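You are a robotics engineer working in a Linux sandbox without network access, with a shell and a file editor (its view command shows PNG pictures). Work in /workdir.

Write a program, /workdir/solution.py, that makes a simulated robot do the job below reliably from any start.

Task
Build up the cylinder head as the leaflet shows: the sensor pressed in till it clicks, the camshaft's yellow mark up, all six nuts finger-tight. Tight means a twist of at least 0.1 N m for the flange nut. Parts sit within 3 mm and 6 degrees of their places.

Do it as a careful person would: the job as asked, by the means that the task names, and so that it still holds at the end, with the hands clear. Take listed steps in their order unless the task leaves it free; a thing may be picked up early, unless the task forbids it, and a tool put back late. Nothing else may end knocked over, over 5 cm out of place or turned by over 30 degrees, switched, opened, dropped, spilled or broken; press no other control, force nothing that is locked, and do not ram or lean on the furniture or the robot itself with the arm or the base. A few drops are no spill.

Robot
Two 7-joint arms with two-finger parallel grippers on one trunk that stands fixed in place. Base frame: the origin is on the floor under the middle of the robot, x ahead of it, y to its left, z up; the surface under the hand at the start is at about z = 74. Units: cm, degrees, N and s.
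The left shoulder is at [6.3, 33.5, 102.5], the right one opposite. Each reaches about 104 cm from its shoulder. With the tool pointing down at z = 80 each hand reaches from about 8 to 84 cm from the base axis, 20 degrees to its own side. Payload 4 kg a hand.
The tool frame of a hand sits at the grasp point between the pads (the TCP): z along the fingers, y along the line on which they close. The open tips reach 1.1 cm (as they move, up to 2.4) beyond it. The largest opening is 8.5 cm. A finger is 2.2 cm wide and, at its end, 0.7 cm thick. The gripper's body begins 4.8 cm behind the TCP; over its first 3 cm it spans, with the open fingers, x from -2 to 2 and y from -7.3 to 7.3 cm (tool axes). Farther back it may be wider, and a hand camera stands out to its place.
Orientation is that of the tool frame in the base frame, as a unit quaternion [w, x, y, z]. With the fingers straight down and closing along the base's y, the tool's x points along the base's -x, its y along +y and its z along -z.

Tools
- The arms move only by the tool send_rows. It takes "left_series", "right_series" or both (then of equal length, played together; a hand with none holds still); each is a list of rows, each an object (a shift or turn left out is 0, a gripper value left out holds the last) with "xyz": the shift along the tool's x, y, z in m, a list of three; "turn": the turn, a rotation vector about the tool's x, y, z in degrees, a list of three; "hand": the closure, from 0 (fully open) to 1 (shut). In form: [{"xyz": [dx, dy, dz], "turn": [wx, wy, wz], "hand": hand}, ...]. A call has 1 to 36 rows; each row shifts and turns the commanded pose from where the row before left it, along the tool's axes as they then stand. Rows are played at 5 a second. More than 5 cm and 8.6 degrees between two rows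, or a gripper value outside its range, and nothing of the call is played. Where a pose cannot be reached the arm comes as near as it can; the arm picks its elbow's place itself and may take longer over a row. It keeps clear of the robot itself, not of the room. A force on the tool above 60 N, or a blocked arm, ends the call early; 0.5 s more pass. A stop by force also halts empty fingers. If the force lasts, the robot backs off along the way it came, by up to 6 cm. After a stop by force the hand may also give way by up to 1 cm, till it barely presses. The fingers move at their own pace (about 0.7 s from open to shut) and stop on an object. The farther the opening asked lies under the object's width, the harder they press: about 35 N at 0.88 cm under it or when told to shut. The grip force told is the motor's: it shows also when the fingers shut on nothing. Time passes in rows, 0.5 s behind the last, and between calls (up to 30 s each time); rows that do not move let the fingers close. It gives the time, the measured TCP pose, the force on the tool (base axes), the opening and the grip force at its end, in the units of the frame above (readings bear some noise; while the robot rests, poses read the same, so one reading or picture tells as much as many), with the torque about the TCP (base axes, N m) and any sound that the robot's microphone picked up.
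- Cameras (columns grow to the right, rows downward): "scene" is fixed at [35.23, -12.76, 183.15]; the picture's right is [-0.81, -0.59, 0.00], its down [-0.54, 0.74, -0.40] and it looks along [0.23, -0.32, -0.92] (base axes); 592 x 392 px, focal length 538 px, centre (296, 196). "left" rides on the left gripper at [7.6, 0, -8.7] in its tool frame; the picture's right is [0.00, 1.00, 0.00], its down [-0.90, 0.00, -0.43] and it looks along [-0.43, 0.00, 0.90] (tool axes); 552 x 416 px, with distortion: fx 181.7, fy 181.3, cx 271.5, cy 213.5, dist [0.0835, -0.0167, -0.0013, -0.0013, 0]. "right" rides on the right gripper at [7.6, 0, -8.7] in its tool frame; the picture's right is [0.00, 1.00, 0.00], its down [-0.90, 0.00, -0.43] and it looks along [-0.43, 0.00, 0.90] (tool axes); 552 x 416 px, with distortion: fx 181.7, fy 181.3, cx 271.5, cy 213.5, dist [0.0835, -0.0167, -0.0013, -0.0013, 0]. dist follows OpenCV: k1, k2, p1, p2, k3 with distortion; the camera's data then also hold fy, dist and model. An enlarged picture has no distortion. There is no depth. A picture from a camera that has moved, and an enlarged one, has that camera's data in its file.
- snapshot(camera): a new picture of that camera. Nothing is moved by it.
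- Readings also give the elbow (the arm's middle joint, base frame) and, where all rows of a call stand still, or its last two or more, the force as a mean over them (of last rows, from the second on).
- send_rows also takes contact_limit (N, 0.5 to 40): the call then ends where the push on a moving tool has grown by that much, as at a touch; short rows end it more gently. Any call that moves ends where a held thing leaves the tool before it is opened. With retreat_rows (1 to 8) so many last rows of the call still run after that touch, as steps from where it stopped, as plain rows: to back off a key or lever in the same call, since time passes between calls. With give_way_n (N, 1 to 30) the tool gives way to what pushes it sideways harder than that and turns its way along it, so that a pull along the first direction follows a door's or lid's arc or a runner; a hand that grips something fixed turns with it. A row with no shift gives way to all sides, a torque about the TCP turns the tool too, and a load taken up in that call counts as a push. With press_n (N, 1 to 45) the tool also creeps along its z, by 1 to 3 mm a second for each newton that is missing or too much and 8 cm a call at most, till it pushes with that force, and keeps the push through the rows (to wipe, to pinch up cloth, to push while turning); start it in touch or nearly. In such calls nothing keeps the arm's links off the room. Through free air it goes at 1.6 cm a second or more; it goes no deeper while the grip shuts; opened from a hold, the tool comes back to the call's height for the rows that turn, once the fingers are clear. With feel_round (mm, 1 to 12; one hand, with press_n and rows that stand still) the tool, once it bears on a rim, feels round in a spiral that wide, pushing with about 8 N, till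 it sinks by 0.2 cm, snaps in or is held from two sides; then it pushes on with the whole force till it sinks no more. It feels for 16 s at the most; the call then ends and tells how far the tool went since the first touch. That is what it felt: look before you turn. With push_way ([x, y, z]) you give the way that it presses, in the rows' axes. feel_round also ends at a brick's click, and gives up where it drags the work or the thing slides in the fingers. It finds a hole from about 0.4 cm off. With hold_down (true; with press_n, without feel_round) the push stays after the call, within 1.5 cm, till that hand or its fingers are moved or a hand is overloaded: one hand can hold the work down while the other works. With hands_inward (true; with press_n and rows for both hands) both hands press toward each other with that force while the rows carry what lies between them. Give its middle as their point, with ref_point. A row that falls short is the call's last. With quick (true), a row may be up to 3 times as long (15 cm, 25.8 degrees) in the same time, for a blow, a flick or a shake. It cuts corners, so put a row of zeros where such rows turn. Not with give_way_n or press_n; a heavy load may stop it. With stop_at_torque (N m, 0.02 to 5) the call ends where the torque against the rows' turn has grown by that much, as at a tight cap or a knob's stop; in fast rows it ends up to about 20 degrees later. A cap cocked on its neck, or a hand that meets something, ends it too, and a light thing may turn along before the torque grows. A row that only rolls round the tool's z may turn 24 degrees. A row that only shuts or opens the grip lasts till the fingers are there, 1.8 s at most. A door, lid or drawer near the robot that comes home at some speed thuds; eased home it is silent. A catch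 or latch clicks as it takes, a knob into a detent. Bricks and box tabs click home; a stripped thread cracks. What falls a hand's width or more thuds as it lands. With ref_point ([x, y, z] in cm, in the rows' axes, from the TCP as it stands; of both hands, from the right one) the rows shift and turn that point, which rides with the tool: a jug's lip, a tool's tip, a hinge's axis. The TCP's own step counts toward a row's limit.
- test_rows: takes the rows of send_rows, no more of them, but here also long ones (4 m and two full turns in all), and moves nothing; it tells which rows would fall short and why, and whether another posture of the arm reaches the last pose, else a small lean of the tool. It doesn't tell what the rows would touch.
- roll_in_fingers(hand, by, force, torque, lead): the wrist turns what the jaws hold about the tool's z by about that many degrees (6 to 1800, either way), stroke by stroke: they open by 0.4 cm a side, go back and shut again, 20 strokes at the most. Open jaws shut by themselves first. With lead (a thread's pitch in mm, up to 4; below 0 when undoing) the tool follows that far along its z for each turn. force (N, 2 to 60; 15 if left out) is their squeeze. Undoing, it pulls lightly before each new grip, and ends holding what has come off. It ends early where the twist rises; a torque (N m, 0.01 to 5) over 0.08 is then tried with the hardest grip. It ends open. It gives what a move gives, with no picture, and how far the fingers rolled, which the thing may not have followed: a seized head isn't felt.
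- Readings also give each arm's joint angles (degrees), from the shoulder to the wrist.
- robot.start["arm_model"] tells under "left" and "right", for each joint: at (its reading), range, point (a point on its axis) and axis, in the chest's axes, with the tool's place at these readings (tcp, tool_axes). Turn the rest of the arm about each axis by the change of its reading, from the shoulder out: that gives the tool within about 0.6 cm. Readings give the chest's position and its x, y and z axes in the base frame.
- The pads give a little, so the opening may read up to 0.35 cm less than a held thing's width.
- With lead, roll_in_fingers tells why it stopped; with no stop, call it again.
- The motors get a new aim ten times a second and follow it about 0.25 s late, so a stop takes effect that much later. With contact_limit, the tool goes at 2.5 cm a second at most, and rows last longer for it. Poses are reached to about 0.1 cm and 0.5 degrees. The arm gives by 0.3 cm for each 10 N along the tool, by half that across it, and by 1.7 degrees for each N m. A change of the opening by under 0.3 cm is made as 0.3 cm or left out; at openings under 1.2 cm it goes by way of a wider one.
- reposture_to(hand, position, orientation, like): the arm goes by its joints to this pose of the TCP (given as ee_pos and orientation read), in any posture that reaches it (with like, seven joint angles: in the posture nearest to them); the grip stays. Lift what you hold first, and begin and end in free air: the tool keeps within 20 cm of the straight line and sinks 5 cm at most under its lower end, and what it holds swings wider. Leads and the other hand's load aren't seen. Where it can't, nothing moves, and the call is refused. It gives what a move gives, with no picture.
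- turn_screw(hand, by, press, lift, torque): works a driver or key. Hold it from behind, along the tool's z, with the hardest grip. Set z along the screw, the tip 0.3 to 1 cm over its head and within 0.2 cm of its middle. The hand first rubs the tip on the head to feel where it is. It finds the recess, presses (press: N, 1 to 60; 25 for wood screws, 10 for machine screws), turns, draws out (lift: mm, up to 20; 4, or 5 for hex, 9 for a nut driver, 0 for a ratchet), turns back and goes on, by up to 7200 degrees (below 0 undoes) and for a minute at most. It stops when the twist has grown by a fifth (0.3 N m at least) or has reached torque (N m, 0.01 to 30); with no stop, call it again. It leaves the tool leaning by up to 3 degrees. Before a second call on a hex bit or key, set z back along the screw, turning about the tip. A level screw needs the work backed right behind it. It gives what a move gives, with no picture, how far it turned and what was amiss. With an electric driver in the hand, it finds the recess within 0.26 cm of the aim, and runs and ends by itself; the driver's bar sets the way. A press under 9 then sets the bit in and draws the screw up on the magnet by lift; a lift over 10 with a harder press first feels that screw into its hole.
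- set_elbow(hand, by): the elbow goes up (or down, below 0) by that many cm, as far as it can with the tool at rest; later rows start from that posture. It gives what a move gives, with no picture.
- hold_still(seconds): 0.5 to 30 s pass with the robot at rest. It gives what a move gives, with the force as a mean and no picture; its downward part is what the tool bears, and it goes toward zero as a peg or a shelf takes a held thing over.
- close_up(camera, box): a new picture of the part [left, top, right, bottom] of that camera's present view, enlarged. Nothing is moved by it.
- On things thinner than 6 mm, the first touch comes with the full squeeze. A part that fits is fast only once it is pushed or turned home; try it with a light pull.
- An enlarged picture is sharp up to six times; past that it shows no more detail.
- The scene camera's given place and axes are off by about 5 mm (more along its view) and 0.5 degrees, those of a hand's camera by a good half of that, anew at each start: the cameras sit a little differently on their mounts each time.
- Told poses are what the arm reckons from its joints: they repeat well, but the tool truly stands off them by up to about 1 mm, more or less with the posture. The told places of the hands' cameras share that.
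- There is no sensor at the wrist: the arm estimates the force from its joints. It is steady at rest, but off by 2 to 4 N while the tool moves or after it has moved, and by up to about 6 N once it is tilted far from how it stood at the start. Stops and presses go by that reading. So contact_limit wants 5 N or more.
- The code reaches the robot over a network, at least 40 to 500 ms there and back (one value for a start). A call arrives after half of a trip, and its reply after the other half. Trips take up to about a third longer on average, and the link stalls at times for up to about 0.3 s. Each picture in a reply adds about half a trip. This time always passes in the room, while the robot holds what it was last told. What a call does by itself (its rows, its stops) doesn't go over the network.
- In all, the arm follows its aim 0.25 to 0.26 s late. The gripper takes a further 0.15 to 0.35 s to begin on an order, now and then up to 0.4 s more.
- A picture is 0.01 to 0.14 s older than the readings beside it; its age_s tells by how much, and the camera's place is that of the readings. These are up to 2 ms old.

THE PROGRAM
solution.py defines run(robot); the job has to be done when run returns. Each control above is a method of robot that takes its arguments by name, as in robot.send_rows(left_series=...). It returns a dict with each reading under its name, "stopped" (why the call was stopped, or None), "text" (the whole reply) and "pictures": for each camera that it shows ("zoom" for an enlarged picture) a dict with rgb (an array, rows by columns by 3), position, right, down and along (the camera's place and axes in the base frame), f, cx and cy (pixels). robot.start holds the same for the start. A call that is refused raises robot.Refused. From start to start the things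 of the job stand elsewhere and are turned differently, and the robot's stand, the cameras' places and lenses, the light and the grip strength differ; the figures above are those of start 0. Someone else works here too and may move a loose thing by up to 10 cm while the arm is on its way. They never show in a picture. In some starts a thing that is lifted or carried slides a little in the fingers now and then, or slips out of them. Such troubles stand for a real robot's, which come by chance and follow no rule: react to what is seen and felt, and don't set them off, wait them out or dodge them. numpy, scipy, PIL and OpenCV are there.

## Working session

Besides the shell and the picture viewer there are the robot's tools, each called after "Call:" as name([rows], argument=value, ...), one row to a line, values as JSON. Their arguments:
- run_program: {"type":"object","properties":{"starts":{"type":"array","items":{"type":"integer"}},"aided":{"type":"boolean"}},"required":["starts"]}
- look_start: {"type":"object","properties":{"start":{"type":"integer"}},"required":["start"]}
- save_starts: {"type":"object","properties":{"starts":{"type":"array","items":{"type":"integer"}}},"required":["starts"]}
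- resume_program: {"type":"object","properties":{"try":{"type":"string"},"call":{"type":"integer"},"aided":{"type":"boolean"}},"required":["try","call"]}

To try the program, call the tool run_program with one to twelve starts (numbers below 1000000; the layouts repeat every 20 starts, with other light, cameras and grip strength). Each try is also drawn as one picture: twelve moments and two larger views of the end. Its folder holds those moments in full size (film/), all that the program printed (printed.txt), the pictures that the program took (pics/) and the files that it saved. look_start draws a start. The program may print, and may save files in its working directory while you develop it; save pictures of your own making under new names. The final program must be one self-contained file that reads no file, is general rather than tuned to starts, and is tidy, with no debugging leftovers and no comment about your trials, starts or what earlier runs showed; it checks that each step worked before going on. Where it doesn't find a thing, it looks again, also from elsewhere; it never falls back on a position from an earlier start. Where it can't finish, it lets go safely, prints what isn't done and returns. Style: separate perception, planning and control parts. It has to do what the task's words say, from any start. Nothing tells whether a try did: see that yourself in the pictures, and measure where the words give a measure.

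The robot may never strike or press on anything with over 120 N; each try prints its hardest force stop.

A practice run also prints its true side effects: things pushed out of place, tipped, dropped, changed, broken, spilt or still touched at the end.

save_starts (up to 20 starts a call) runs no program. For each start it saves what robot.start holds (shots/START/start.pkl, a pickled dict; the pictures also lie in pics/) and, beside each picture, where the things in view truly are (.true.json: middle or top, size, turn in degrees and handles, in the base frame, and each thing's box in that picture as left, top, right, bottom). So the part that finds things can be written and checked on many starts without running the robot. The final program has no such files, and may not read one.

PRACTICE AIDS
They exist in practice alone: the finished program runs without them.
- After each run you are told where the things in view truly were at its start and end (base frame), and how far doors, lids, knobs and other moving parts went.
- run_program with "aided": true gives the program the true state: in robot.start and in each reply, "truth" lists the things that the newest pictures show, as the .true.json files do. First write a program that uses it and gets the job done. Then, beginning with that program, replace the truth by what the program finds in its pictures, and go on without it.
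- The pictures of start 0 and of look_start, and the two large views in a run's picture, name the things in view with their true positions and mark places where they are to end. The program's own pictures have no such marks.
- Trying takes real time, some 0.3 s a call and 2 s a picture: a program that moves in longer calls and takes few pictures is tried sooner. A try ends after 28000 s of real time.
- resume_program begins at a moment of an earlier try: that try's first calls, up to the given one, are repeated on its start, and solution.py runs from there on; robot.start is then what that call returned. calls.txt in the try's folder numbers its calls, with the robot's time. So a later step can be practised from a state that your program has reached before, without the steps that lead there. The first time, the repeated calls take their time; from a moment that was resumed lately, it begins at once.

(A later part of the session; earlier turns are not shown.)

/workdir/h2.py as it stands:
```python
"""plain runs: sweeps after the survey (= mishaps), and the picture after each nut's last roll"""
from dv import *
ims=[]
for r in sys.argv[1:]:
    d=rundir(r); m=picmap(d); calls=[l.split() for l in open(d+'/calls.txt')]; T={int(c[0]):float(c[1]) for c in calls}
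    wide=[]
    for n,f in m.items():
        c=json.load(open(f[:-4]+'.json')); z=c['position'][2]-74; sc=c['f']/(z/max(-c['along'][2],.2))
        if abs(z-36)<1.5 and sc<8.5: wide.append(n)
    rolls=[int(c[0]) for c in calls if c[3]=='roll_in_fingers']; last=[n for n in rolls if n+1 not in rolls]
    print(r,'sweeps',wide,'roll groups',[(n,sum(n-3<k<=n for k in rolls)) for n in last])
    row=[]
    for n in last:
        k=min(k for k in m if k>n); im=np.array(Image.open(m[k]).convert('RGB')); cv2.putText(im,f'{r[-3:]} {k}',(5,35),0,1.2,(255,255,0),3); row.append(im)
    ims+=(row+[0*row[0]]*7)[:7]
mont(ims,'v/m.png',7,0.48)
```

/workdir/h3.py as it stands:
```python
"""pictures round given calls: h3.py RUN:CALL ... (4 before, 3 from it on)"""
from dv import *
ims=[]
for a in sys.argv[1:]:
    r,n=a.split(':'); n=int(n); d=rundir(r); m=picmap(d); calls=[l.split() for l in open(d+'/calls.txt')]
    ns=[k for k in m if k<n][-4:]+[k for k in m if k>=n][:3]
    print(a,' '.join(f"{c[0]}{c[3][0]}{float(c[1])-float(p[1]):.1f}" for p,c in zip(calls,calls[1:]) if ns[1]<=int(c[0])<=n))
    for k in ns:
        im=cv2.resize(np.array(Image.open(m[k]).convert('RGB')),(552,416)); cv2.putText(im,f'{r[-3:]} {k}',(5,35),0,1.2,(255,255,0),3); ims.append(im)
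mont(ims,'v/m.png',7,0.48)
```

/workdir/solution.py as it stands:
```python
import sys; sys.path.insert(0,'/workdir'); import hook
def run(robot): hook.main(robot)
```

```bash
cd /workdir && cp final_v10.py solution.py; awk '/ROLL/{f=1} f' runs/043_start165/log.txt | grep -v "head s\|looked\|lying\|held w" | cut -c1-210 | sed "s/{'hand': '[a-z]*', 'by': 900, 'lead': 1.25, 'torque': 0.2}//" | head -100; grep -h "TROUBLE\|SURVEY" runs/043_start16[15]/log.txt | cut -c1-200
```

```text
[ 307  535.4]   ROLL 2.5 eye [-10.64, -0.19, 35.57]
[ 309  540.9] TAKE l nut[4.79, 13.9, 0.5] up[0.0, -0.0, 1.0] s0.90 cost 1.1 w 1.3 lean 0 0 hold [0.0, 0.0, 2.9] -> [0.0, 2.4, 13.8]
[ 317  554.0]   inhand  s 0.96 [-0.02, 0.0, -0.0, -0.4, -0.02, 0.08] true-fit [-0.08, 0.0, 0.0] tilt 0
[ 317  554.0]   offset l [-0.03, -0.05, -0.06]
[ 319  557.4]    . send_rows l 6 {'contact_limit': 6.0} [-0.03, 2.38, 16.86] F [-0.8, 0.4, 1.1] w 1.28 stopped in row 5 (left hand): the force on the tool changed  
[ 319  557.4]   lower True [-0.04, -0.04, 0.06]
[ 321  560.1]   PUT nut seat [0.0, 2.4, 13.8]
[ 323  563.7]   offset l [-0.02, -0.01, -0.06]
[ 323  563.7]   seated s 0.74 [-0.01, -0.01, 0.09, 0.2, -0.02, -0.17]
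[ 327  632.6]    . roll_in_f l 0  [-0.05, 2.37, 16.64] F [1.7, -0.8, -2.5] w 2.0  {'fingers rolled': 900.0, 'strokes': 6}
[ 328  712.7]    . roll_in_f l 0  [-0.01, 2.37, 16.79] F [1.8, -0.6, 0.9] w 0.0 the grip shut on nothing {'fingers rolled': 772.0, 'strokes': 6}
[ 331  717.0]   offset l [-0.0, -0.02, -0.07]
[ 331  717.0]   seated s 0.86 [-0.0, -0.03, 0.15, -0.49, 0.85, 9.4]
[ 335  766.4]    . roll_in_f l 0  [-0.07, 2.41, 16.14] F [0.6, -1.5, -1.1] w 2.09 the twist at the wrist rose to the torque asked for {'fingers rolled': 4
[ 338  770.7]   offset l [-0.01, 0.01, -0.07]
[ 338  770.7]   seated s 0.87 [0.0, 0.0, -0.02, -0.39, -0.27, -10.1]
[ 340  774.9] TAKE l nut[30.18, -7.41, 0.5] up[0.0, -0.0, 1.0] s0.82 cost 1.1 w 1.3 lean 0 0 hold [0.0, 0.0, 2.9] -> [10.5, -2.4, 13.8]
[ 348  788.2]   inhand  s 0.93 [-0.02, -0.0, -0.0, 0.03, -0.02, -0.05] true-fit [-0.09, 0.05, 0.03] tilt 1
[ 348  788.2]   offset l [-0.03, -0.03, -0.04]
[ 350  791.8]    . send_rows l 6 {'contact_limit': 6.0} [10.51, -2.38, 16.81] F [0.4, 0.1, 1.0] w 1.28 stopped in row 6 (left hand): the force on the tool changed  
[ 350  791.8]   lower True [-0.03, -0.0, 0.09]
[ 352  794.2]   PUT nut seat [10.5, -2.4, 13.8]
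[ 354  797.2]   offset l [-0.01, -0.03, -0.03]
[ 354  797.2]   seated s 0.88 [-0.02, 0.01, 0.05, 1.17, 0.8, 0.07]
[ 358  865.5]    . roll_in_f l 0  [10.46, -2.46, 16.59] F [2.6, -0.2, 0.9] w 2.09  {'fingers rolled': 900.0, 'strokes': 6}
[ 359  935.9]    . roll_in_f l 0  [10.46, -2.34, 16.48] F [1.1, -0.6, -0.1] w 2.0  {'fingers rolled': 900.0, 'strokes': 6}
[ 360  961.8]    . roll_in_f l 0  [10.44, -2.31, 16.81] F [2.5, -0.6, -0.3] w 0.0 the grip shut on nothing {'fingers rolled': 31.0, 'strokes': 1}
[ 363  966.4]   offset l [-0.01, -0.02, -0.02]
[ 363  966.4]   seated s 0.89 [-0.01, -0.0, 0.06, 0.71, 0.87, 26.04]
[ 367 1003.2]    . roll_in_f l 0  [10.55, -2.41, 15.89] F [2.1, -1.6, -1.5] w 2.0 the twist at the wrist rose to the torque asked for {'fingers rolled': 3
[ 370 1007.8]   offset l [-0.02, -0.01, -0.02]
[ 370 1007.8]   seated s 0.55 [-0.01, 0.0, 0.01, -1.21, -0.21, 0.54]
[ 372 1010.6]   offset l [0.01, 0.02, -0.03]
[ 372 1010.6]   seated s 0.69 [0.13, -0.03, 0.25, -0.01, 2.98, -20.54]
[ 374 1014.5] TAKE l nut[34.21, -14.9, 0.5] up[-0.0, -0.0, 1.0] s0.83 cost 1.1 w 1.3 lean 0 0 hold [0.0, 0.0, 2.9] -> [-0.0, -2.4, 13.8]
[ 376 1018.2] TROUBLE grasp the flange nut is not where it was
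[ 379 1021.8]   backed off [34.14, -14.84, 9.85] load False
[ 383 1024.8]   swept [34.16, -14.85] 2
[ 383 1024.8]   searched 1 lacks [] []
[ 385 1030.4] TAKE l nut[12.69, -10.58, 0.5] up[0.0, 0.0, 1.0] s0.78 cost 1.14 w 1.3 lean 0 0 hold [0.0, 0.0, 2.9] -> [0.0, -2.4, 13.8]
[ 393 1044.7]   inhand  s 0.97 [0.04, -0.0, 0.0, -0.12, 0.0, 0.12] true-fit [-0.1, 0.02, -0.04] tilt 0
[ 393 1044.7]   offset l [-0.01, 0.01, -0.03]
[ 395 1048.2]   lower True [-0.01, -0.02, 0.06]
[ 397 1051.0]   PUT nut seat [0.0, -2.4, 13.8]
[ 399 1053.9]   offset l [-0.01, -0.02, -0.02]
[ 399 1053.9]   seated s 0.81 [-0.01, 0.0, 0.04, 0.66, -0.46, -1.09]
[ 403 1121.7]    . roll_in_f l 0  [0.01, -2.4, 16.43] F [-0.4, -1.0, -0.2] w 2.0  {'fingers rolled': 900.0, 'strokes': 6}
[ 404 1192.8]    . roll_in_f l 0  [0.02, -2.41, 16.35] F [1.6, 0.9, -0.9] w 2.0  {'fingers rolled': 900.0, 'strokes': 6}
[ 405 1231.8]    . roll_in_f l 0  [0.01, -2.51, 16.35] F [2.1, -0.6, 0.6] w 2.0 the twist at the wrist rose to the torque asked for {'fingers rolled': 352
[ 408 1236.3]   offset l [-0.0, 0.06, -0.03]
[ 408 1236.3]   seated s 0.82 [-0.0, 0.03, 0.05, 0.48, 0.58, -9.06]
[ 410 1241.7] TAKE l nut[30.57, -2.59, 0.5] up[-0.0, 0.0, 1.0] s0.92 cost 1.14 w 1.3 lean 7 8 hold [-0.08, -0.0, 2.94] -> [10.5, 2.4, 13.8]
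[ 418 1254.5]   inhand  s 0.95 [-0.01, -0.01, -0.0, -0.13, 0.02, 0.33] true-fit [-0.07, 0.11, 0.01] tilt 0
[ 418 1254.5]   offset l [-0.02, -0.05, -0.03]
[ 420 1258.0]   lower True [-0.02, -0.02, 0.05]
[ 422 1260.8]   PUT nut seat [10.5, 2.4, 13.8]
[ 424 1264.1]   offset l [0.02, -0.07, -0.04]
[ 424 1264.1]   seated s 0.68 [-0.01, -0.01, 0.09, 0.18, -0.34, 0.19]
[ 428 1333.4]    . roll_in_f l 0  [10.47, 2.46, 16.67] F [1.6, 0.2, 1.2] w 2.0  {'fingers rolled': 900.0, 'strokes': 6}
[ 429 1397.0]    . roll_in_f l 0  [10.42, 2.45, 16.54] F [3.3, -0.2, 0.1] w 2.0  {'fingers rolled': 710.0, 'strokes': 5}
[ 430 1413.2]    . roll_in_f l 0  [10.7, 2.5, 16.96] F [0.3, -0.8, -0.3] w 0.0 the grip shut on nothing {'fingers rolled': 0.0, 'strokes': 0}
[ 433 1417.5]   offset l [0.01, -0.04, -0.03]
[ 433 1417.5]   seated s 0.79 [-0.02, -0.01, 0.19, -0.23, -0.32, 10.61]
[ 437 1476.5]    . roll_in_f l 0  [10.49, 2.46, 16.05] F [2.2, -1.7, 0.4] w 2.09 the twist at the wrist rose to the torque asked for {'fingers rolled': 55
[ 440 1480.8]   offset l [0.02, -0.03, -0.04]
[ 440 1480.8]   seated s 0.88 [-0.0, -0.01, 0.01, -0.55, 0.45, -19.9]
[ 442 1484.9] TAKE l nut[42.01, -8.65, 0.5] up[-0.0, -0.0, 1.0] s0.87 cost 1.25 w 1.3 lean 15 15 hold [-0.17, -0.0, 2.96] -> [-10.5, -2.4, 13.8]
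[ 450 1499.4]   inhand  s 0.84 [0.01, 0.01, 0.01, 0.19, -0.0, 0.05] 
[ 450 1499.4]   offset l [-0.02, 0.04, -0.04]
[ 452 1502.8]    . send_rows l 6 {'contact_limit': 6.0} [-10.62, -3.04, 17.04] F [-0.7, -0.6, 2.1] w 1.28 stopped in row 6 (left hand): the force on the tool changed  
[ 452 1502.8]   lower True [0.04, 0.02, 0.24]
[ 454 1505.2]   PUT nut seat [-10.5, -2.4, 13.8]
[ 456 1508.5]   offset l [-0.01, 0.02, -0.04]
[ 456 1508.5]   seated s 0.86 [0.01, -0.01, -0.01, 1.01, -1.02, 0.3]
[ 460 1577.4]    . roll_in_f l 0  [-10.5, -2.41, 16.45] F [0.3, -0.7, -0.8] w 2.0  {'fingers rolled': 900.0, 'strokes': 6}
[ 461 1648.5]    . roll_in_f l 0  [-10.5, -2.5, 16.31] F [0.2, -1.7, 0.4] w 2.0  {'fingers rolled': 900.0, 'strokes': 6}
[ 462 1688.0]    . roll_in_f l 0  [-10.46, -2.5, 16.28] F [0.9, -2.0, -1.4] w 2.0 the twist at the wrist rose to the torque asked for {'fingers rolled': 3
[ 465 1692.6]   offset l [-0.02, 0.09, -0.04]
[ 465 1692.6]   seated s 0.82 [0.0, 0.01, -0.0, -0.59, -0.01, -1.63]
[ 467 1697.8] TAKE l nut[22.6, 18.41, 0.5] up[-0.0, -0.0, 1.0] s0.84 cost 1.37 w 1.3 lean 15 15 hold [-0.17, -0.0, 2.96] -> [-10.5, 2.4, 13.8]
[ 475 1711.2]   inhand  s 0.9 [-0.04, -0.01, -0.01, 0.12, 0.02, 0.43] 
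[ 475 1711.2]   offset l [0.02, 0.06, -0.04]
[ 477 1714.6]    . send_rows l 6 {'contact_limit': 6.0} [-10.51, 1.73, 16.8] F [0.8, -1.1, 1.6] w 1.28 stopped in row 5 (left hand): the force on the tool changed  
[ 477 1714.6]   lower True [0.02, 0.0, 0.05]
[ 479 1716.8]   PUT nut seat [-10.5, 2.4, 13.8]
[ 481 1720.5]   offset l [0.05, 0.01, -0.04]
[ 481 1720.5]   seated s 0.77 [0.01, -0.01, 0.11, -0.15, 0.08, 0.49]
[ 485 1790.2]    . roll_in_f l 0  [-10.51, 2.37, 16.66] F [0.2, -1.3, -0.6] w 2.09  {'fingers rolled': 900.0, 'strokes': 6}
[ 486 1861.6]    . roll_in_f l 0  [-10.49, 2.35, 16.49] F [1.4, -1.5, -1.0] w 2.0  {'fingers rolled': 900.0, 'strokes': 6}
[ 487 1879.1]    . roll_in_f l 0  [-10.42, 2.53, 16.83] F [1.5, -0.7, 1.6] w 0.0 the grip shut on nothing {'fingers rolled': 50.0, 'strokes': 1}
[ 490 1883.4]   offset l [-0.01, 0.01, -0.05]
[ 490 1883.4]   seated s 0.74 [-0.01, -0.0, 0.13, -0.22, 0.2, 10.12]
[ 494 1919.7]    . roll_in_f l 0  [-10.51, 2.35, 16.15] F [0.7, -0.9, 0.7] w 2.0 the twist at the wrist rose to the torque asked for {'fingers rolled': 29
[ 497 1924.4]   offset l [-0.01, 0.06, -0.03]
[ 497 1924.4]   seated s 0.81 [-0.0, -0.01, 0.06, -0.11, -0.15, -18.6]
[ 498 1929.2] END real 1754 cpu 88
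[  41   71.8] SURVEY [65.89, -3.61, 74.0] -90.02 {'head': 1, 'leaflet': 1, 'tray': 1, 'block': 1, 'rest': 1, 'camshaft': 1, 'cap': 3, 'sensor': 1, 'follower': 4, 'adjuster': 4, 'nut': 6} clutter [] ca
[ 340  673.6] TROUBLE cross stopped in row 11 (right hand): the held thing left the tool; the commanded pose is now the measured one
[  41   65.8] SURVEY [56.24, 44.25, 74.0] -45.15 {'head': 1, 'leaflet': 1, 'rest': 1, 'block': 1, 'tray': 1, 'camshaft': 1, 'cap': 3, 'follower': 4, 'nut': 6, 'adjuster': 4, 'sensor': 1} clutter [] ca
[ 222  392.8] TROUBLE grasp the fingers did not close on the camshaft
[ 376 1018.2] TROUBLE grasp the flange nut is not where it was
```

```bash
cd /workdir && cp final_v10.py solution.py && md5sum solution.py
```

```text
68b304c99fd0d992b6e70af9bf7313d4  solution.py
```

Call:
run_program(starts=[166,167,168,169,170,171,172])

```text
start 166: the program ran to its end; ended at 2129 s after 524 calls; force stops 0; side effects: none; picture: runs/044_start166/film.png
truly, at the start (base frame, cm): lash adjuster middle [61.1, 30.6, 76.7], turned -9.0 degrees; roller follower middle [53.0, 19.0, 74.9], turned 32.0 degrees; lash adjuster middle [52.8, 11.3, 75.8], turned 10.0 degrees; roller follower middle [54.0, 48.4, 75.4], turned 5.0 degrees; lash adjuster middle [76.3, 43.0, 75.8], turned -56.0 degrees; roller follower middle [63.9, 24.8, 74.7], turned 91.0 degrees; lash adjuster middle [55.6, 8.2, 75.8], turned 116.0 degrees; roller follower middle [82.4, 26.7, 74.9], turned -63.0 degrees; camshaft middle [68.1, -14.6, 78.1], turned -177.0 degrees; bearing cap middle [78.5, -0.2, 74.9], turned 158.0 degrees; bearing cap middle [77.3, -22.8, 74.9], turned -67.0 degrees; bearing cap middle [63.0, -25.5, 74.9], turned -68.0 degrees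; flange nut middle [50.8, -7.1, 74.6], turned -39.0 degrees; flange nut middle [66.5, -34.8, 74.6], turned 102.0 degrees; flange nut middle [70.7, -25.5, 74.6], turned -109.0 degrees; flange nut middle [52.7, -40.6, 74.6], turned 111.0 degrees
truly, at the end (base frame, cm): lash adjuster middle [63.8, 13.5, 80.8], turned -101.0 degrees; roller follower middle [65.9, 3.0, 83.1], turned -90.0 degrees; lash adjuster middle [63.8, -0.5, 80.8], turned 34.0 degrees; roller follower middle [66.0, 13.5, 83.1], turned -89.0 degrees; lash adjuster middle [63.8, 10.0, 80.8], turned -166.0 degrees; roller follower middle [66.0, 10.0, 83.1], turned -90.0 degrees; lash adjuster middle [63.8, 3.0, 80.8], turned 169.0 degrees; roller follower middle [66.0, -0.6, 83.1], turned -90.0 degrees; camshaft middle [66.0, 7.8, 85.3], turned -90.0 degrees; bearing cap middle [66.0, 17.0, 86.2], turned 90.0 degrees; bearing cap middle [66.0, 6.5, 86.2], turned 90.0 degrees; bearing cap middle [66.0, -4.0, 86.2], turned -89.0 degrees; flange nut middle [63.6, 17.0, 87.6], turned -77.0 degrees; flange nut middle [68.4, 6.5, 87.6], turned 141.0 degrees; flange nut middle [68.4, -4.0, 87.6], turned -100.0 degrees; flange nut middle [63.6, -4.0, 87.6], turned 150.0 degrees
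Done: all parts were seen in their places, the sensor is home, the mark is up and the nuts are tight.

start 167: the program ran to its end; ended at 1970 s after 477 calls; force stops 0; side effects: none; picture: runs/044_start167/film.png
truly, at the start (base frame, cm): lash adjuster middle [46.4, 68.4, 75.8], turned -119.0 degrees; roller follower middle [40.7, 72.9, 74.9], turned 50.0 degrees; lash adjuster middle [30.7, 73.9, 75.8], turned 162.0 degrees; roller follower middle [40.3, 56.5, 75.7], turned -84.0 degrees; lash adjuster middle [51.8, 56.3, 75.8], turned -104.0 degrees; roller follower middle [29.5, 85.1, 74.9], turned -33.0 degrees; lash adjuster middle [50.6, 64.7, 75.8], turned 10.0 degrees; roller follower middle [12.5, 67.8, 74.9], turned -66.0 degrees; camshaft middle [43.7, 34.0, 76.2], turned 129.0 degrees; bearing cap middle [72.1, 22.6, 74.9], turned 145.0 degrees; bearing cap middle [62.2, 52.1, 74.9], turned -19.0 degrees; bearing cap middle [78.9, 9.4, 74.9], turned 31.0 degrees; flange nut middle [67.8, 43.2, 74.6], turned -147.0 degrees; flange nut middle [68.5, 7.2, 74.6], turned -154.0 degrees; flange nut middle [76.1, 42.9, 74.6], turned 53.0 degrees; flange nut middle [73.0, 40.9, 74.6], turned -73.0 degrees
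truly, at the end (base frame, cm): lash adjuster middle [42.7, 47.6, 80.8], turned 162.0 degrees; roller follower middle [51.6, 41.7, 83.1], turned -45.0 degrees; lash adjuster middle [45.1, 45.1, 80.8], turned 56.0 degrees; roller follower middle [54.1, 39.2, 83.1], turned -45.0 degrees; lash adjuster middle [50.1, 40.2, 80.8], turned -172.0 degrees; roller follower middle [44.1, 49.1, 83.1], turned -45.0 degrees; lash adjuster middle [52.6, 37.7, 80.8], turned -79.0 degrees; roller follower middle [46.6, 46.7, 83.1], turned -44.0 degrees; camshaft middle [48.3, 45.0, 85.3], turned -45.0 degrees; bearing cap middle [49.1, 44.2, 86.2], turned 135.0 degrees; bearing cap middle [41.7, 51.6, 86.2], turned -45.0 degrees; bearing cap middle [56.5, 36.8, 86.2], turned 135.0 degrees; flange nut middle [47.4, 42.5, 87.6], turned -176.0 degrees; flange nut middle [50.8, 45.9, 87.6], turned -107.0 degrees; flange nut middle [58.3, 38.5, 87.6], turned 50.0 degrees; flange nut middle [40.0, 49.9, 87.6], turned -91.0 degrees
Done: all parts were seen in their places, the sensor is home, the mark is up and the nuts are tight.

start 168: the program ran to its end; ended at 2015 s after 510 calls; force stops 0; side effects: none; picture: runs/044_start168/film.png
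truly, at the start (base frame, cm): lash adjuster middle [53.5, -24.1, 75.8], turned 25.0 degrees; roller follower middle [60.0, -27.1, 75.5], turned 176.0 degrees; lash adjuster middle [57.1, -21.6, 75.8], turned -37.0 degrees; roller follower middle [78.2, -4.3, 74.9], turned -128.0 degrees; lash adjuster middle [69.4, -37.9, 75.8], turned 103.0 degrees; roller follower middle [46.7, -28.6, 74.9], turned -49.0 degrees; lash adjuster middle [64.5, -9.5, 75.8], turned -114.0 degrees; roller follower middle [89.5, -29.4, 74.9], turned 90.0 degrees; camshaft middle [37.4, -58.3, 78.1], turned 137.0 degrees; bearing cap middle [18.8, -78.2, 74.9], turned -147.0 degrees; bearing cap middle [37.5, -75.0, 74.9], turned 57.0 degrees; bearing cap middle [53.3, -59.5, 74.9], turned 95.0 degrees; flange nut middle [17.1, -68.1, 74.6], turned -34.0 degrees; flange nut middle [57.7, -52.9, 74.6], turned -78.0 degrees; flange nut middle [21.7, -57.4, 74.6], turned -66.0 degrees; flange nut middle [41.3, -33.7, 74.6], turned 101.0 degrees
truly, at the end (base frame, cm): lash adjuster middle [52.2, -38.0, 80.8], turned 51.0 degrees; roller follower middle [46.3, -47.0, 83.1], turned -135.0 degrees; lash adjuster middle [47.2, -43.0, 80.8], turned -11.0 degrees; roller follower middle [56.2, -37.1, 83.1], turned -135.0 degrees; lash adjuster middle [44.8, -45.5, 80.8], turned 146.0 degrees; roller follower middle [48.8, -44.5, 83.1], turned -135.0 degrees; lash adjuster middle [54.7, -35.6, 80.8], turned -79.0 degrees; roller follower middle [53.7, -39.6, 83.1], turned -135.0 degrees; camshaft middle [52.1, -41.2, 85.3], turned -135.0 degrees; bearing cap middle [43.9, -49.4, 86.2], turned -135.0 degrees; bearing cap middle [51.2, -42.1, 86.2], turned -135.0 degrees; bearing cap middle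 [58.7, -34.7, 86.2], turned -135.0 degrees; flange nut middle [49.6, -40.4, 87.6], turned 34.0 degrees; flange nut middle [57.0, -33.0, 87.6], turned -61.0 degrees; flange nut middle [45.5, -51.2, 87.6], turned -31.0 degrees; flange nut middle [42.1, -47.8, 87.6], turned 35.0 degrees
Done: all parts were seen in their places, the sensor is home, the mark is up and the nuts are tight.

start 169: the program ran to its end; ended at 1892 s after 440 calls; force stops 0; side effects: none; picture: runs/044_start169/film.png
truly, at the start (base frame, cm): lash adjuster middle [75.6, -26.6, 75.8], turned 173.0 degrees; roller follower middle [61.0, -23.3, 75.8], turned 109.0 degrees; lash adjuster middle [44.1, -30.6, 75.8], turned 0.0 degrees; roller follower middle [59.8, -35.7, 75.7], turned 122.0 degrees; lash adjuster middle [62.9, -46.8, 75.8], turned -106.0 degrees; roller follower middle [49.0, -28.0, 74.9], turned 170.0 degrees; lash adjuster middle [66.3, -36.9, 75.8], turned 91.0 degrees; roller follower middle [39.3, -38.5, 74.9], turned 160.0 degrees; camshaft middle [35.3, -68.9, 78.1], turned 124.0 degrees; bearing cap middle [26.1, -90.0, 74.9], turned 153.0 degrees; bearing cap middle [51.8, -59.9, 74.9], turned 88.0 degrees; bearing cap middle [10.5, -72.3, 74.9], turned -59.0 degrees; flange nut middle [34.1, -42.8, 74.6], turned 111.0 degrees; flange nut middle [48.6, -67.4, 74.6], turned 115.0 degrees; flange nut middle [17.9, -68.6, 74.6], turned -132.0 degrees; flange nut middle [20.4, -55.5, 74.6], turned 59.0 degrees
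truly, at the end (base frame, cm): roller follower middle [50.2, -43.1, 83.1], turned -135.0 degrees; lash adjuster middle [48.7, -41.6, 80.8], turned 57.0 degrees; roller follower middle [42.7, -50.5, 83.1], turned -135.0 degrees; lash adjuster middle [41.2, -49.0, 80.8], turned -31.0 degrees; roller follower middle [52.7, -40.6, 83.1], turned -135.0 degrees; lash adjuster middle [43.7, -46.5, 80.8], turned 101.0 degrees; roller follower middle [45.3, -48.1, 83.1], turned -134.0 degrees; camshaft middle [48.6, -44.7, 85.3], turned -135.0 degrees; bearing cap middle [47.8, -45.6, 86.2], turned -135.0 degrees; bearing cap middle [40.4, -53.0, 86.2], turned 45.0 degrees; bearing cap middle [55.2, -38.2, 86.2], turned 45.0 degrees; flange nut middle [56.9, -39.9, 87.6], turned 20.0 degrees; flange nut middle [38.6, -51.3, 87.6], turned 149.0 degrees; flange nut middle [46.0, -43.9, 87.6], turned -77.0 degrees; flange nut middle [49.4, -47.3, 87.6], turned 95.0 degrees; flange nut middle [53.5, -36.5, 87.6], turned -2.0 degrees
Done: all parts were seen in their places, the sensor is home, the mark is up and the nuts are tight.

start 170: the program ran to its end; ended at 1872 s after 465 calls; force stops 0; side effects: none; picture: runs/044_start170/film.png
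truly, at the start (base frame, cm): lash adjuster middle [77.8, -5.8, 75.8], turned 122.0 degrees; roller follower middle [64.2, -15.0, 75.8], turned 73.0 degrees; lash adjuster middle [48.0, -26.0, 75.8], turned -6.0 degrees; roller follower middle [72.3, -48.0, 74.9], turned -180.0 degrees; lash adjuster middle [51.4, -56.1, 75.8], turned 97.0 degrees; roller follower middle [87.4, -31.6, 74.9], turned 79.0 degrees; lash adjuster middle [81.9, -23.4, 75.8], turned -166.0 degrees; roller follower middle [63.2, -45.2, 74.9], turned 151.0 degrees; camshaft middle [36.0, -59.0, 78.1], turned 122.0 degrees; bearing cap middle [38.9, -37.0, 74.9], turned -45.0 degrees; bearing cap middle [56.9, -59.8, 74.9], turned -91.0 degrees; bearing cap middle [28.1, -73.9, 74.9], turned 148.0 degrees; flange nut middle [15.9, -59.9, 74.6], turned 138.0 degrees; flange nut middle [14.9, -73.0, 74.6], turned -132.0 degrees; flange nut middle [32.9, -42.1, 74.6], turned -170.0 degrees; flange nut middle [28.4, -85.7, 74.6], turned 144.0 degrees
truly, at the end (base frame, cm): lash adjuster middle [54.7, -35.6, 80.8], turned 149.0 degrees; roller follower middle [48.8, -44.6, 83.1], turned -135.0 degrees; lash adjuster middle [52.2, -38.1, 80.8], turned 34.0 degrees; roller follower middle [56.2, -37.1, 83.1], turned -135.0 degrees; roller follower middle [46.3, -47.1, 83.1], turned -135.0 degrees; roller follower middle [53.8, -39.6, 83.1], turned -135.0 degrees; camshaft middle [52.1, -41.2, 85.3], turned -135.0 degrees; bearing cap middle [43.8, -49.5, 86.2], turned -135.0 degrees; bearing cap middle [51.2, -42.1, 86.2], turned 45.0 degrees; bearing cap middle [58.7, -34.7, 86.2], turned -135.0 degrees; flange nut middle [49.6, -40.4, 87.6], turned 154.0 degrees; flange nut middle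 [57.0, -33.0, 87.6], turned -62.0 degrees; flange nut middle [42.1, -47.8, 87.6], turned 156.0 degrees; flange nut middle [53.0, -43.8, 87.6], turned -134.0 degrees; flange nut middle [45.5, -51.2, 87.6], turned -31.0 degrees; flange nut middle [60.4, -36.3, 87.6], turned 96.0 degrees
Done: all parts were seen in their places, the sensor is home, the mark is up and the nuts are tight.

start 171: the program ran to its end; ended at 2068 s after 508 calls; force stops 0; side effects: none; picture: runs/044_start171/film.png
truly, at the start (base frame, cm): lash adjuster middle [52.0, 1.0, 75.8], turned 178.0 degrees; roller follower middle [53.8, 15.8, 74.9], turned -10.0 degrees; lash adjuster middle [83.2, 3.4, 75.8], turned 116.0 degrees; roller follower middle [81.9, 18.2, 74.9], turned 89.0 degrees; lash adjuster middle [52.5, 21.6, 75.8], turned -48.0 degrees; roller follower middle [78.9, 44.2, 74.9], turned -128.0 degrees; lash adjuster middle [53.8, 6.8, 75.8], turned -153.0 degrees; roller follower middle [82.3, 9.7, 74.9], turned -126.0 degrees; camshaft middle [66.3, -21.0, 78.1], turned -179.0 degrees; bearing cap middle [74.0, -49.6, 74.9], turned 40.0 degrees; bearing cap middle [59.5, -48.2, 74.9], turned 74.0 degrees; bearing cap middle [56.7, -35.7, 74.9], turned 70.0 degrees; flange nut middle [50.4, -29.9, 74.6], turned 142.0 degrees; flange nut middle [76.9, -8.1, 74.6], turned 3.0 degrees; flange nut middle [76.3, -28.4, 74.6], turned -37.0 degrees; flange nut middle [86.7, -23.5, 74.6], turned -124.0 degrees
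truly, at the end (base frame, cm): lash adjuster middle [63.8, -5.5, 80.8], turned -123.0 degrees; roller follower middle [65.9, -5.6, 83.1], turned -90.0 degrees; lash adjuster middle [63.8, 5.0, 80.8], turned 55.0 degrees; roller follower middle [65.9, 5.0, 83.1], turned -90.0 degrees; lash adjuster middle [63.8, -2.0, 80.8], turned -19.0 degrees; roller follower middle [66.0, 8.4, 83.1], turned -90.0 degrees; lash adjuster middle [63.8, 8.5, 80.8], turned -105.0 degrees; roller follower middle [66.0, -2.0, 83.1], turned -90.0 degrees; camshaft middle [66.0, 2.7, 85.3], turned -90.0 degrees; bearing cap middle [66.0, 1.5, 86.2], turned 90.0 degrees; bearing cap middle [66.0, -9.1, 86.2], turned 90.0 degrees; bearing cap middle [66.0, 11.9, 86.2], turned 90.0 degrees; flange nut middle [63.6, -9.0, 87.6], turned 125.0 degrees; flange nut middle [63.6, 12.0, 87.6], turned -26.0 degrees; flange nut middle [68.4, 1.5, 87.6], turned -41.0 degrees; flange nut middle [68.4, 12.0, 87.6], turned -92.0 degrees
Done: all parts were seen in their places, the sensor is home, the mark is up and the nuts are tight.

start 172: the program ran to its end; ended at 2088 s after 481 calls; force stops 0; side effects: none; picture: runs/044_start172/film.png
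truly, at the start (base frame, cm): lash adjuster middle [52.7, 43.8, 75.8], turned -146.0 degrees; roller follower middle [63.9, 39.1, 75.8], turned -52.0 degrees; lash adjuster middle [83.0, 34.3, 75.8], turned -165.0 degrees; roller follower middle [56.3, 17.2, 74.7], turned -172.0 degrees; lash adjuster middle [53.1, 7.7, 75.8], turned -97.0 degrees; roller follower middle [55.1, 28.9, 75.8], turned 51.0 degrees; lash adjuster middle [57.1, 44.0, 75.8], turned 19.0 degrees; roller follower middle [52.9, 11.5, 74.9], turned -83.0 degrees; camshaft middle [81.3, 7.7, 76.2], turned -87.0 degrees; bearing cap middle [53.7, 1.1, 74.9], turned -124.0 degrees; bearing cap middle [58.8, -27.4, 74.9], turned 72.0 degrees; bearing cap middle [71.3, -49.3, 74.9], turned 135.0 degrees; flange nut middle [55.2, -14.5, 74.6], turned -7.0 degrees; flange nut middle [77.7, -29.5, 74.6], turned 15.0 degrees; flange nut middle [66.9, -31.1, 74.6], turned 91.0 degrees; flange nut middle [75.8, -34.0, 74.6], turned 176.0 degrees
truly, at the end (base frame, cm): lash adjuster middle [63.8, 8.4, 80.8], turned 102.0 degrees; roller follower middle [65.9, -5.5, 83.1], turned -90.0 degrees; lash adjuster middle [63.8, -2.0, 80.8], turned -125.0 degrees; roller follower middle [65.9, -2.0, 83.1], turned -90.0 degrees; lash adjuster middle [63.8, -5.5, 80.8], turned -176.0 degrees; roller follower middle [66.0, 8.4, 83.1], turned -90.0 degrees; lash adjuster middle [63.8, 5.0, 80.8], turned -92.0 degrees; roller follower middle [66.0, 5.0, 83.1], turned -90.0 degrees; camshaft middle [66.0, 2.8, 85.3], turned -90.0 degrees; bearing cap middle [66.0, -9.1, 86.2], turned -90.0 degrees; bearing cap middle [66.0, 11.9, 86.2], turned 90.0 degrees; bearing cap middle [66.0, 1.5, 86.2], turned -90.0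 degrees; flange nut middle [68.4, 12.0, 87.6], turned -41.0 degrees; flange nut middle [68.4, 1.5, 87.6], turned 18.0 degrees; flange nut middle [68.4, -9.0, 87.6], turned 74.0 degrees; flange nut middle [63.6, 1.5, 87.6], turned -153.0 degrees
Done: all parts were seen in their places, the sensor is home, the mark is up and the nuts are tight.
```

```bash
cd /workdir && export OMP_NUM_THREADS=1 OPENBLAS_NUM_THREADS=1; R=$(cd runs; ls -d 044_*); python3 h2.py $R 2>&1 | tail -8 | cut -c1-300; timeout 550 python3 h4.py $R 2>&1 | tail -8
```

```text
044_start166 sweeps [12, 18, 26, 215, 237] roll groups [(389, 3), (414, 3), (441, 3), (466, 3), (492, 3), (520, 3)]
044_start167 sweeps [14, 20, 26, 31, 35, 37, 40, 42, 44, 46, 49, 52, 55] roll groups [(348, 3), (373, 3), (398, 3), (423, 3), (448, 3), (473, 3)]
044_start168 sweeps [12, 19, 27, 149, 380] roll groups [(363, 3), (406, 3), (431, 3), (456, 3), (481, 3), (506, 3)]
044_start169 sweeps [13, 20, 27] roll groups [(311, 3), (336, 3), (361, 3), (386, 3), (411, 3), (436, 3)]
044_start170 sweeps [13, 19, 26, 34, 40] roll groups [(336, 3), (361, 3), (386, 3), (411, 3), (436, 3), (461, 3)]
044_start171 sweeps [13, 21, 30, 39, 47] roll groups [(354, 3), (379, 3), (404, 3), (431, 3), (461, 3), (503, 3)]
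044_start172 sweeps [11, 16, 22, 29] roll groups [(345, 3), (370, 3), (395, 3), (422, 3), (449, 3), (476, 3)]
044_start166 roll [1.2, 1.3, 2.4] sensor dz [0.04, -0.0, 0.02]
044_start167 roll [0.1, 0.0, -0.6, -1.0, 0.4] sensor dz [-0.09, -0.12, 0.06, 0.14, -0.11]
044_start168 roll [-0.1, 1.2, 0.9, 4.3] sensor dz [0.07, 0.08, 0.1, 0.04]
044_start169 roll [2.4, 2.7, 3.0, 2.8] sensor dz [0.07, 0.1, 0.01, 0.05]
044_start170 roll [1.2, 4.0, 1.8] sensor dz [0.01, 0.04, 0.09, 0.09]
044_start171 roll [1.0, 1.0, -0.0, 0.9] sensor dz [-0.02, 0.0]
044_start172 roll [-1.5, -1.0, -1.1, -1.3] sensor dz [-0.0, 0.12, 0.04]
```

View /workdir/v/m.png

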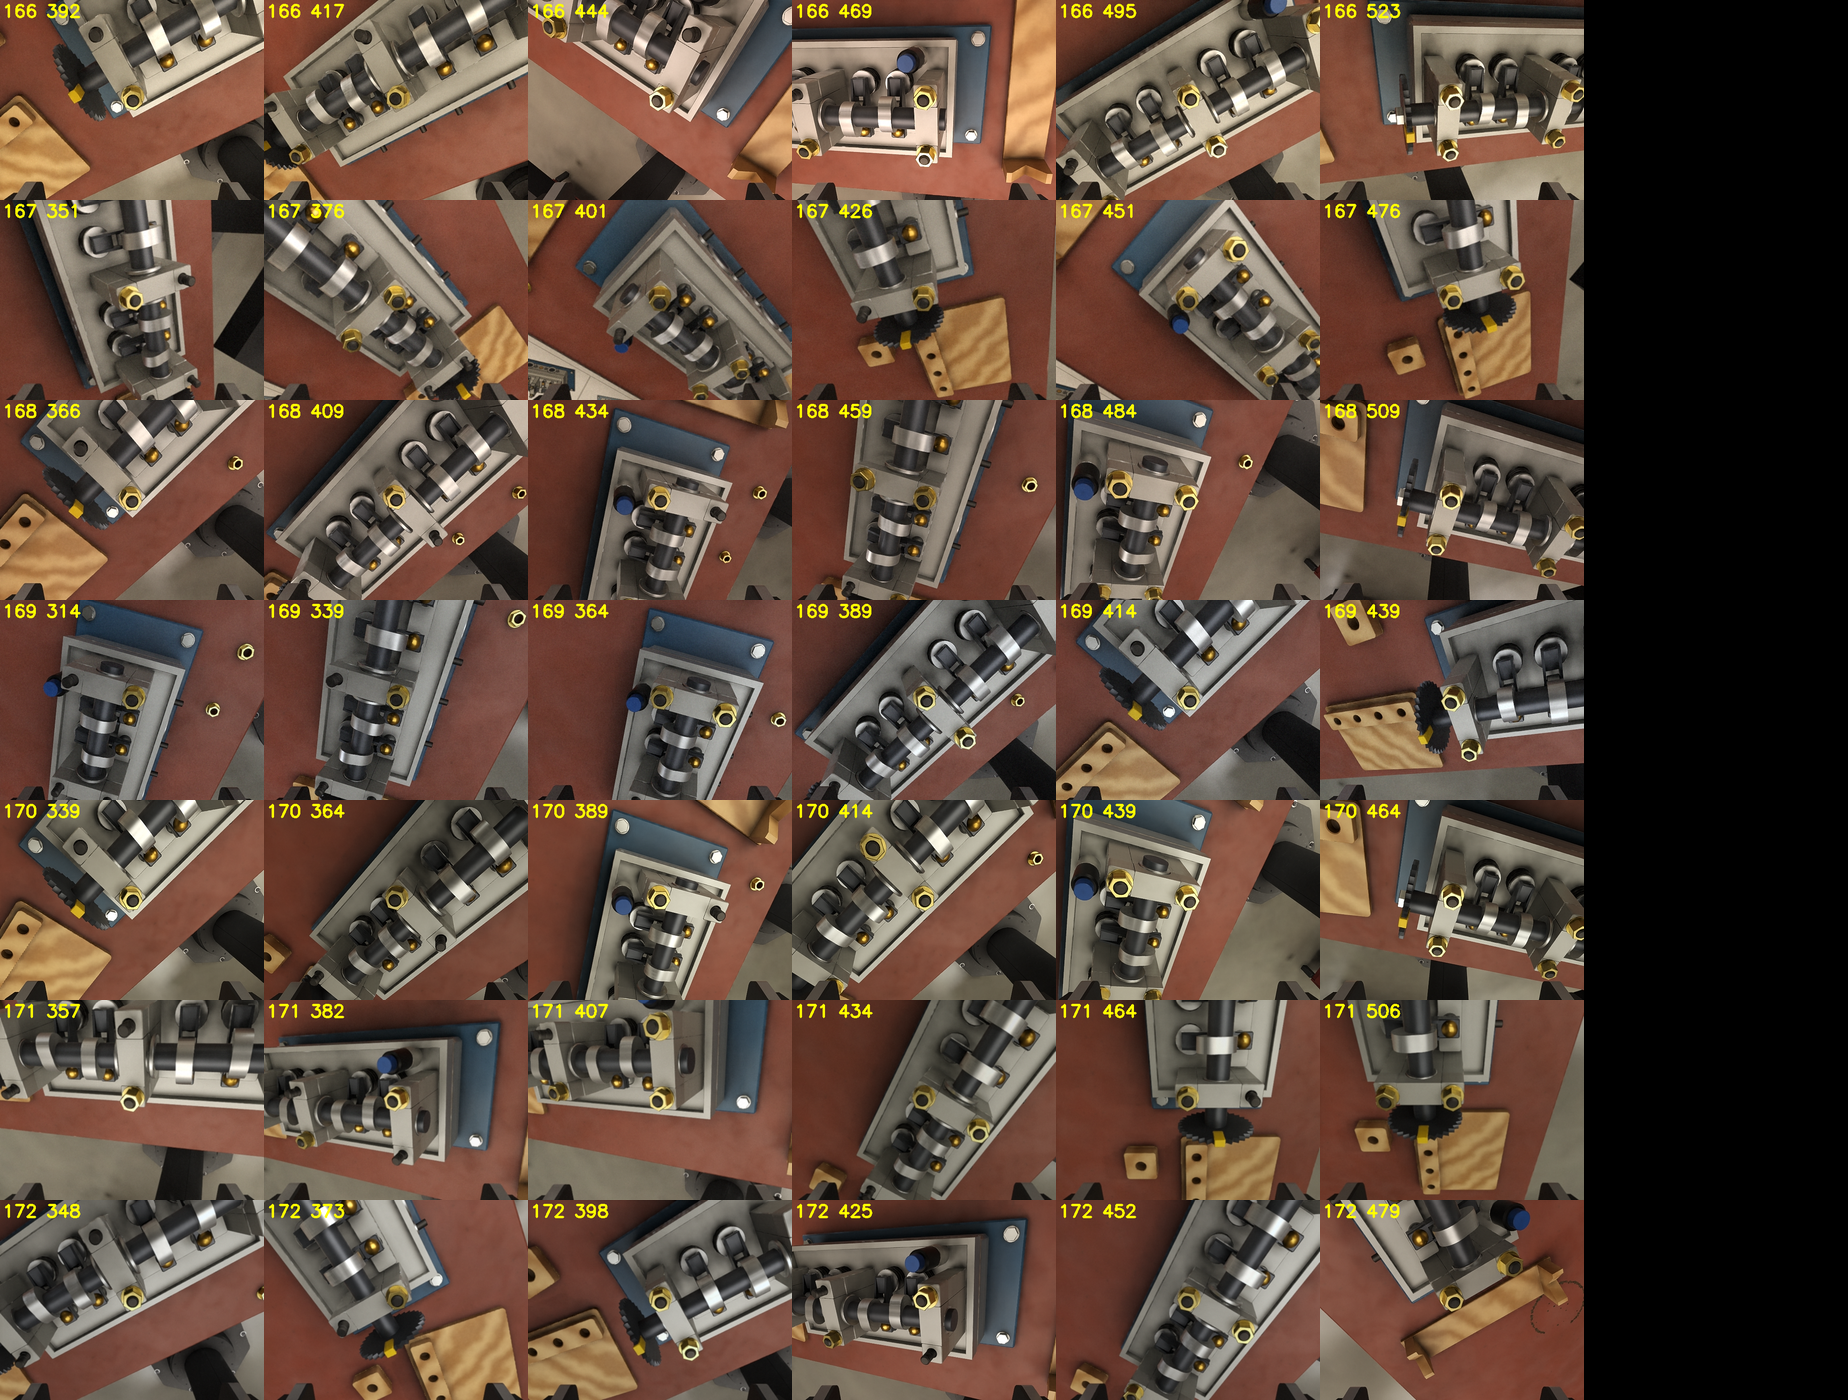

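```bash
cd /workdir && export OMP_NUM_THREADS=1 OPENBLAS_NUM_THREADS=1; python3 h3.py 044_start166:215 044_start166:237 044_start168:149 044_start168:380 044_start171:485 2>&1 | tail -8 | cut -c1-300; md5sum solution.py
```

```text
044_start166:215 200c0.1 201s1.7 202s1.6 203s1.3 204s1.2 205s3.6 206c0.1 207s4.4 208c0.2 209s2.2 210s1.4 211s1.5 212s0.8 213s1.2 214s4.0 215c0.1
044_start166:237 225c0.1 226s5.1 227c0.2 228s4.3 229c0.1 230s2.2 231s1.5 232s1.4 233s0.8 234s1.3 235s1.5 236s5.1 237c0.2
044_start168:149 135c0.1 136s6.4 137c0.1 138s4.4 139c0.1 140s2.2 141s1.4 142s1.4 143s1.2 144s1.9 145s1.4 146s1.0 147s1.2 148s4.9 149c0.1
044_start168:380 366c0.2 367s6.0 368c0.1 369s4.4 370c0.1 371s2.2 372s1.4 373s1.4 374s1.2 375s2.0 376s1.4 377s1.3 378s1.2 379s2.9 380c0.1
044_start171:485 474c0.1 475s12.6 476s2.6 477s3.0 478s1.0 479s1.2 480s3.8 481c0.1 482s4.7 483c0.1 484s2.2 485s1.4
68b304c99fd0d992b6e70af9bf7313d4  solution.py
```

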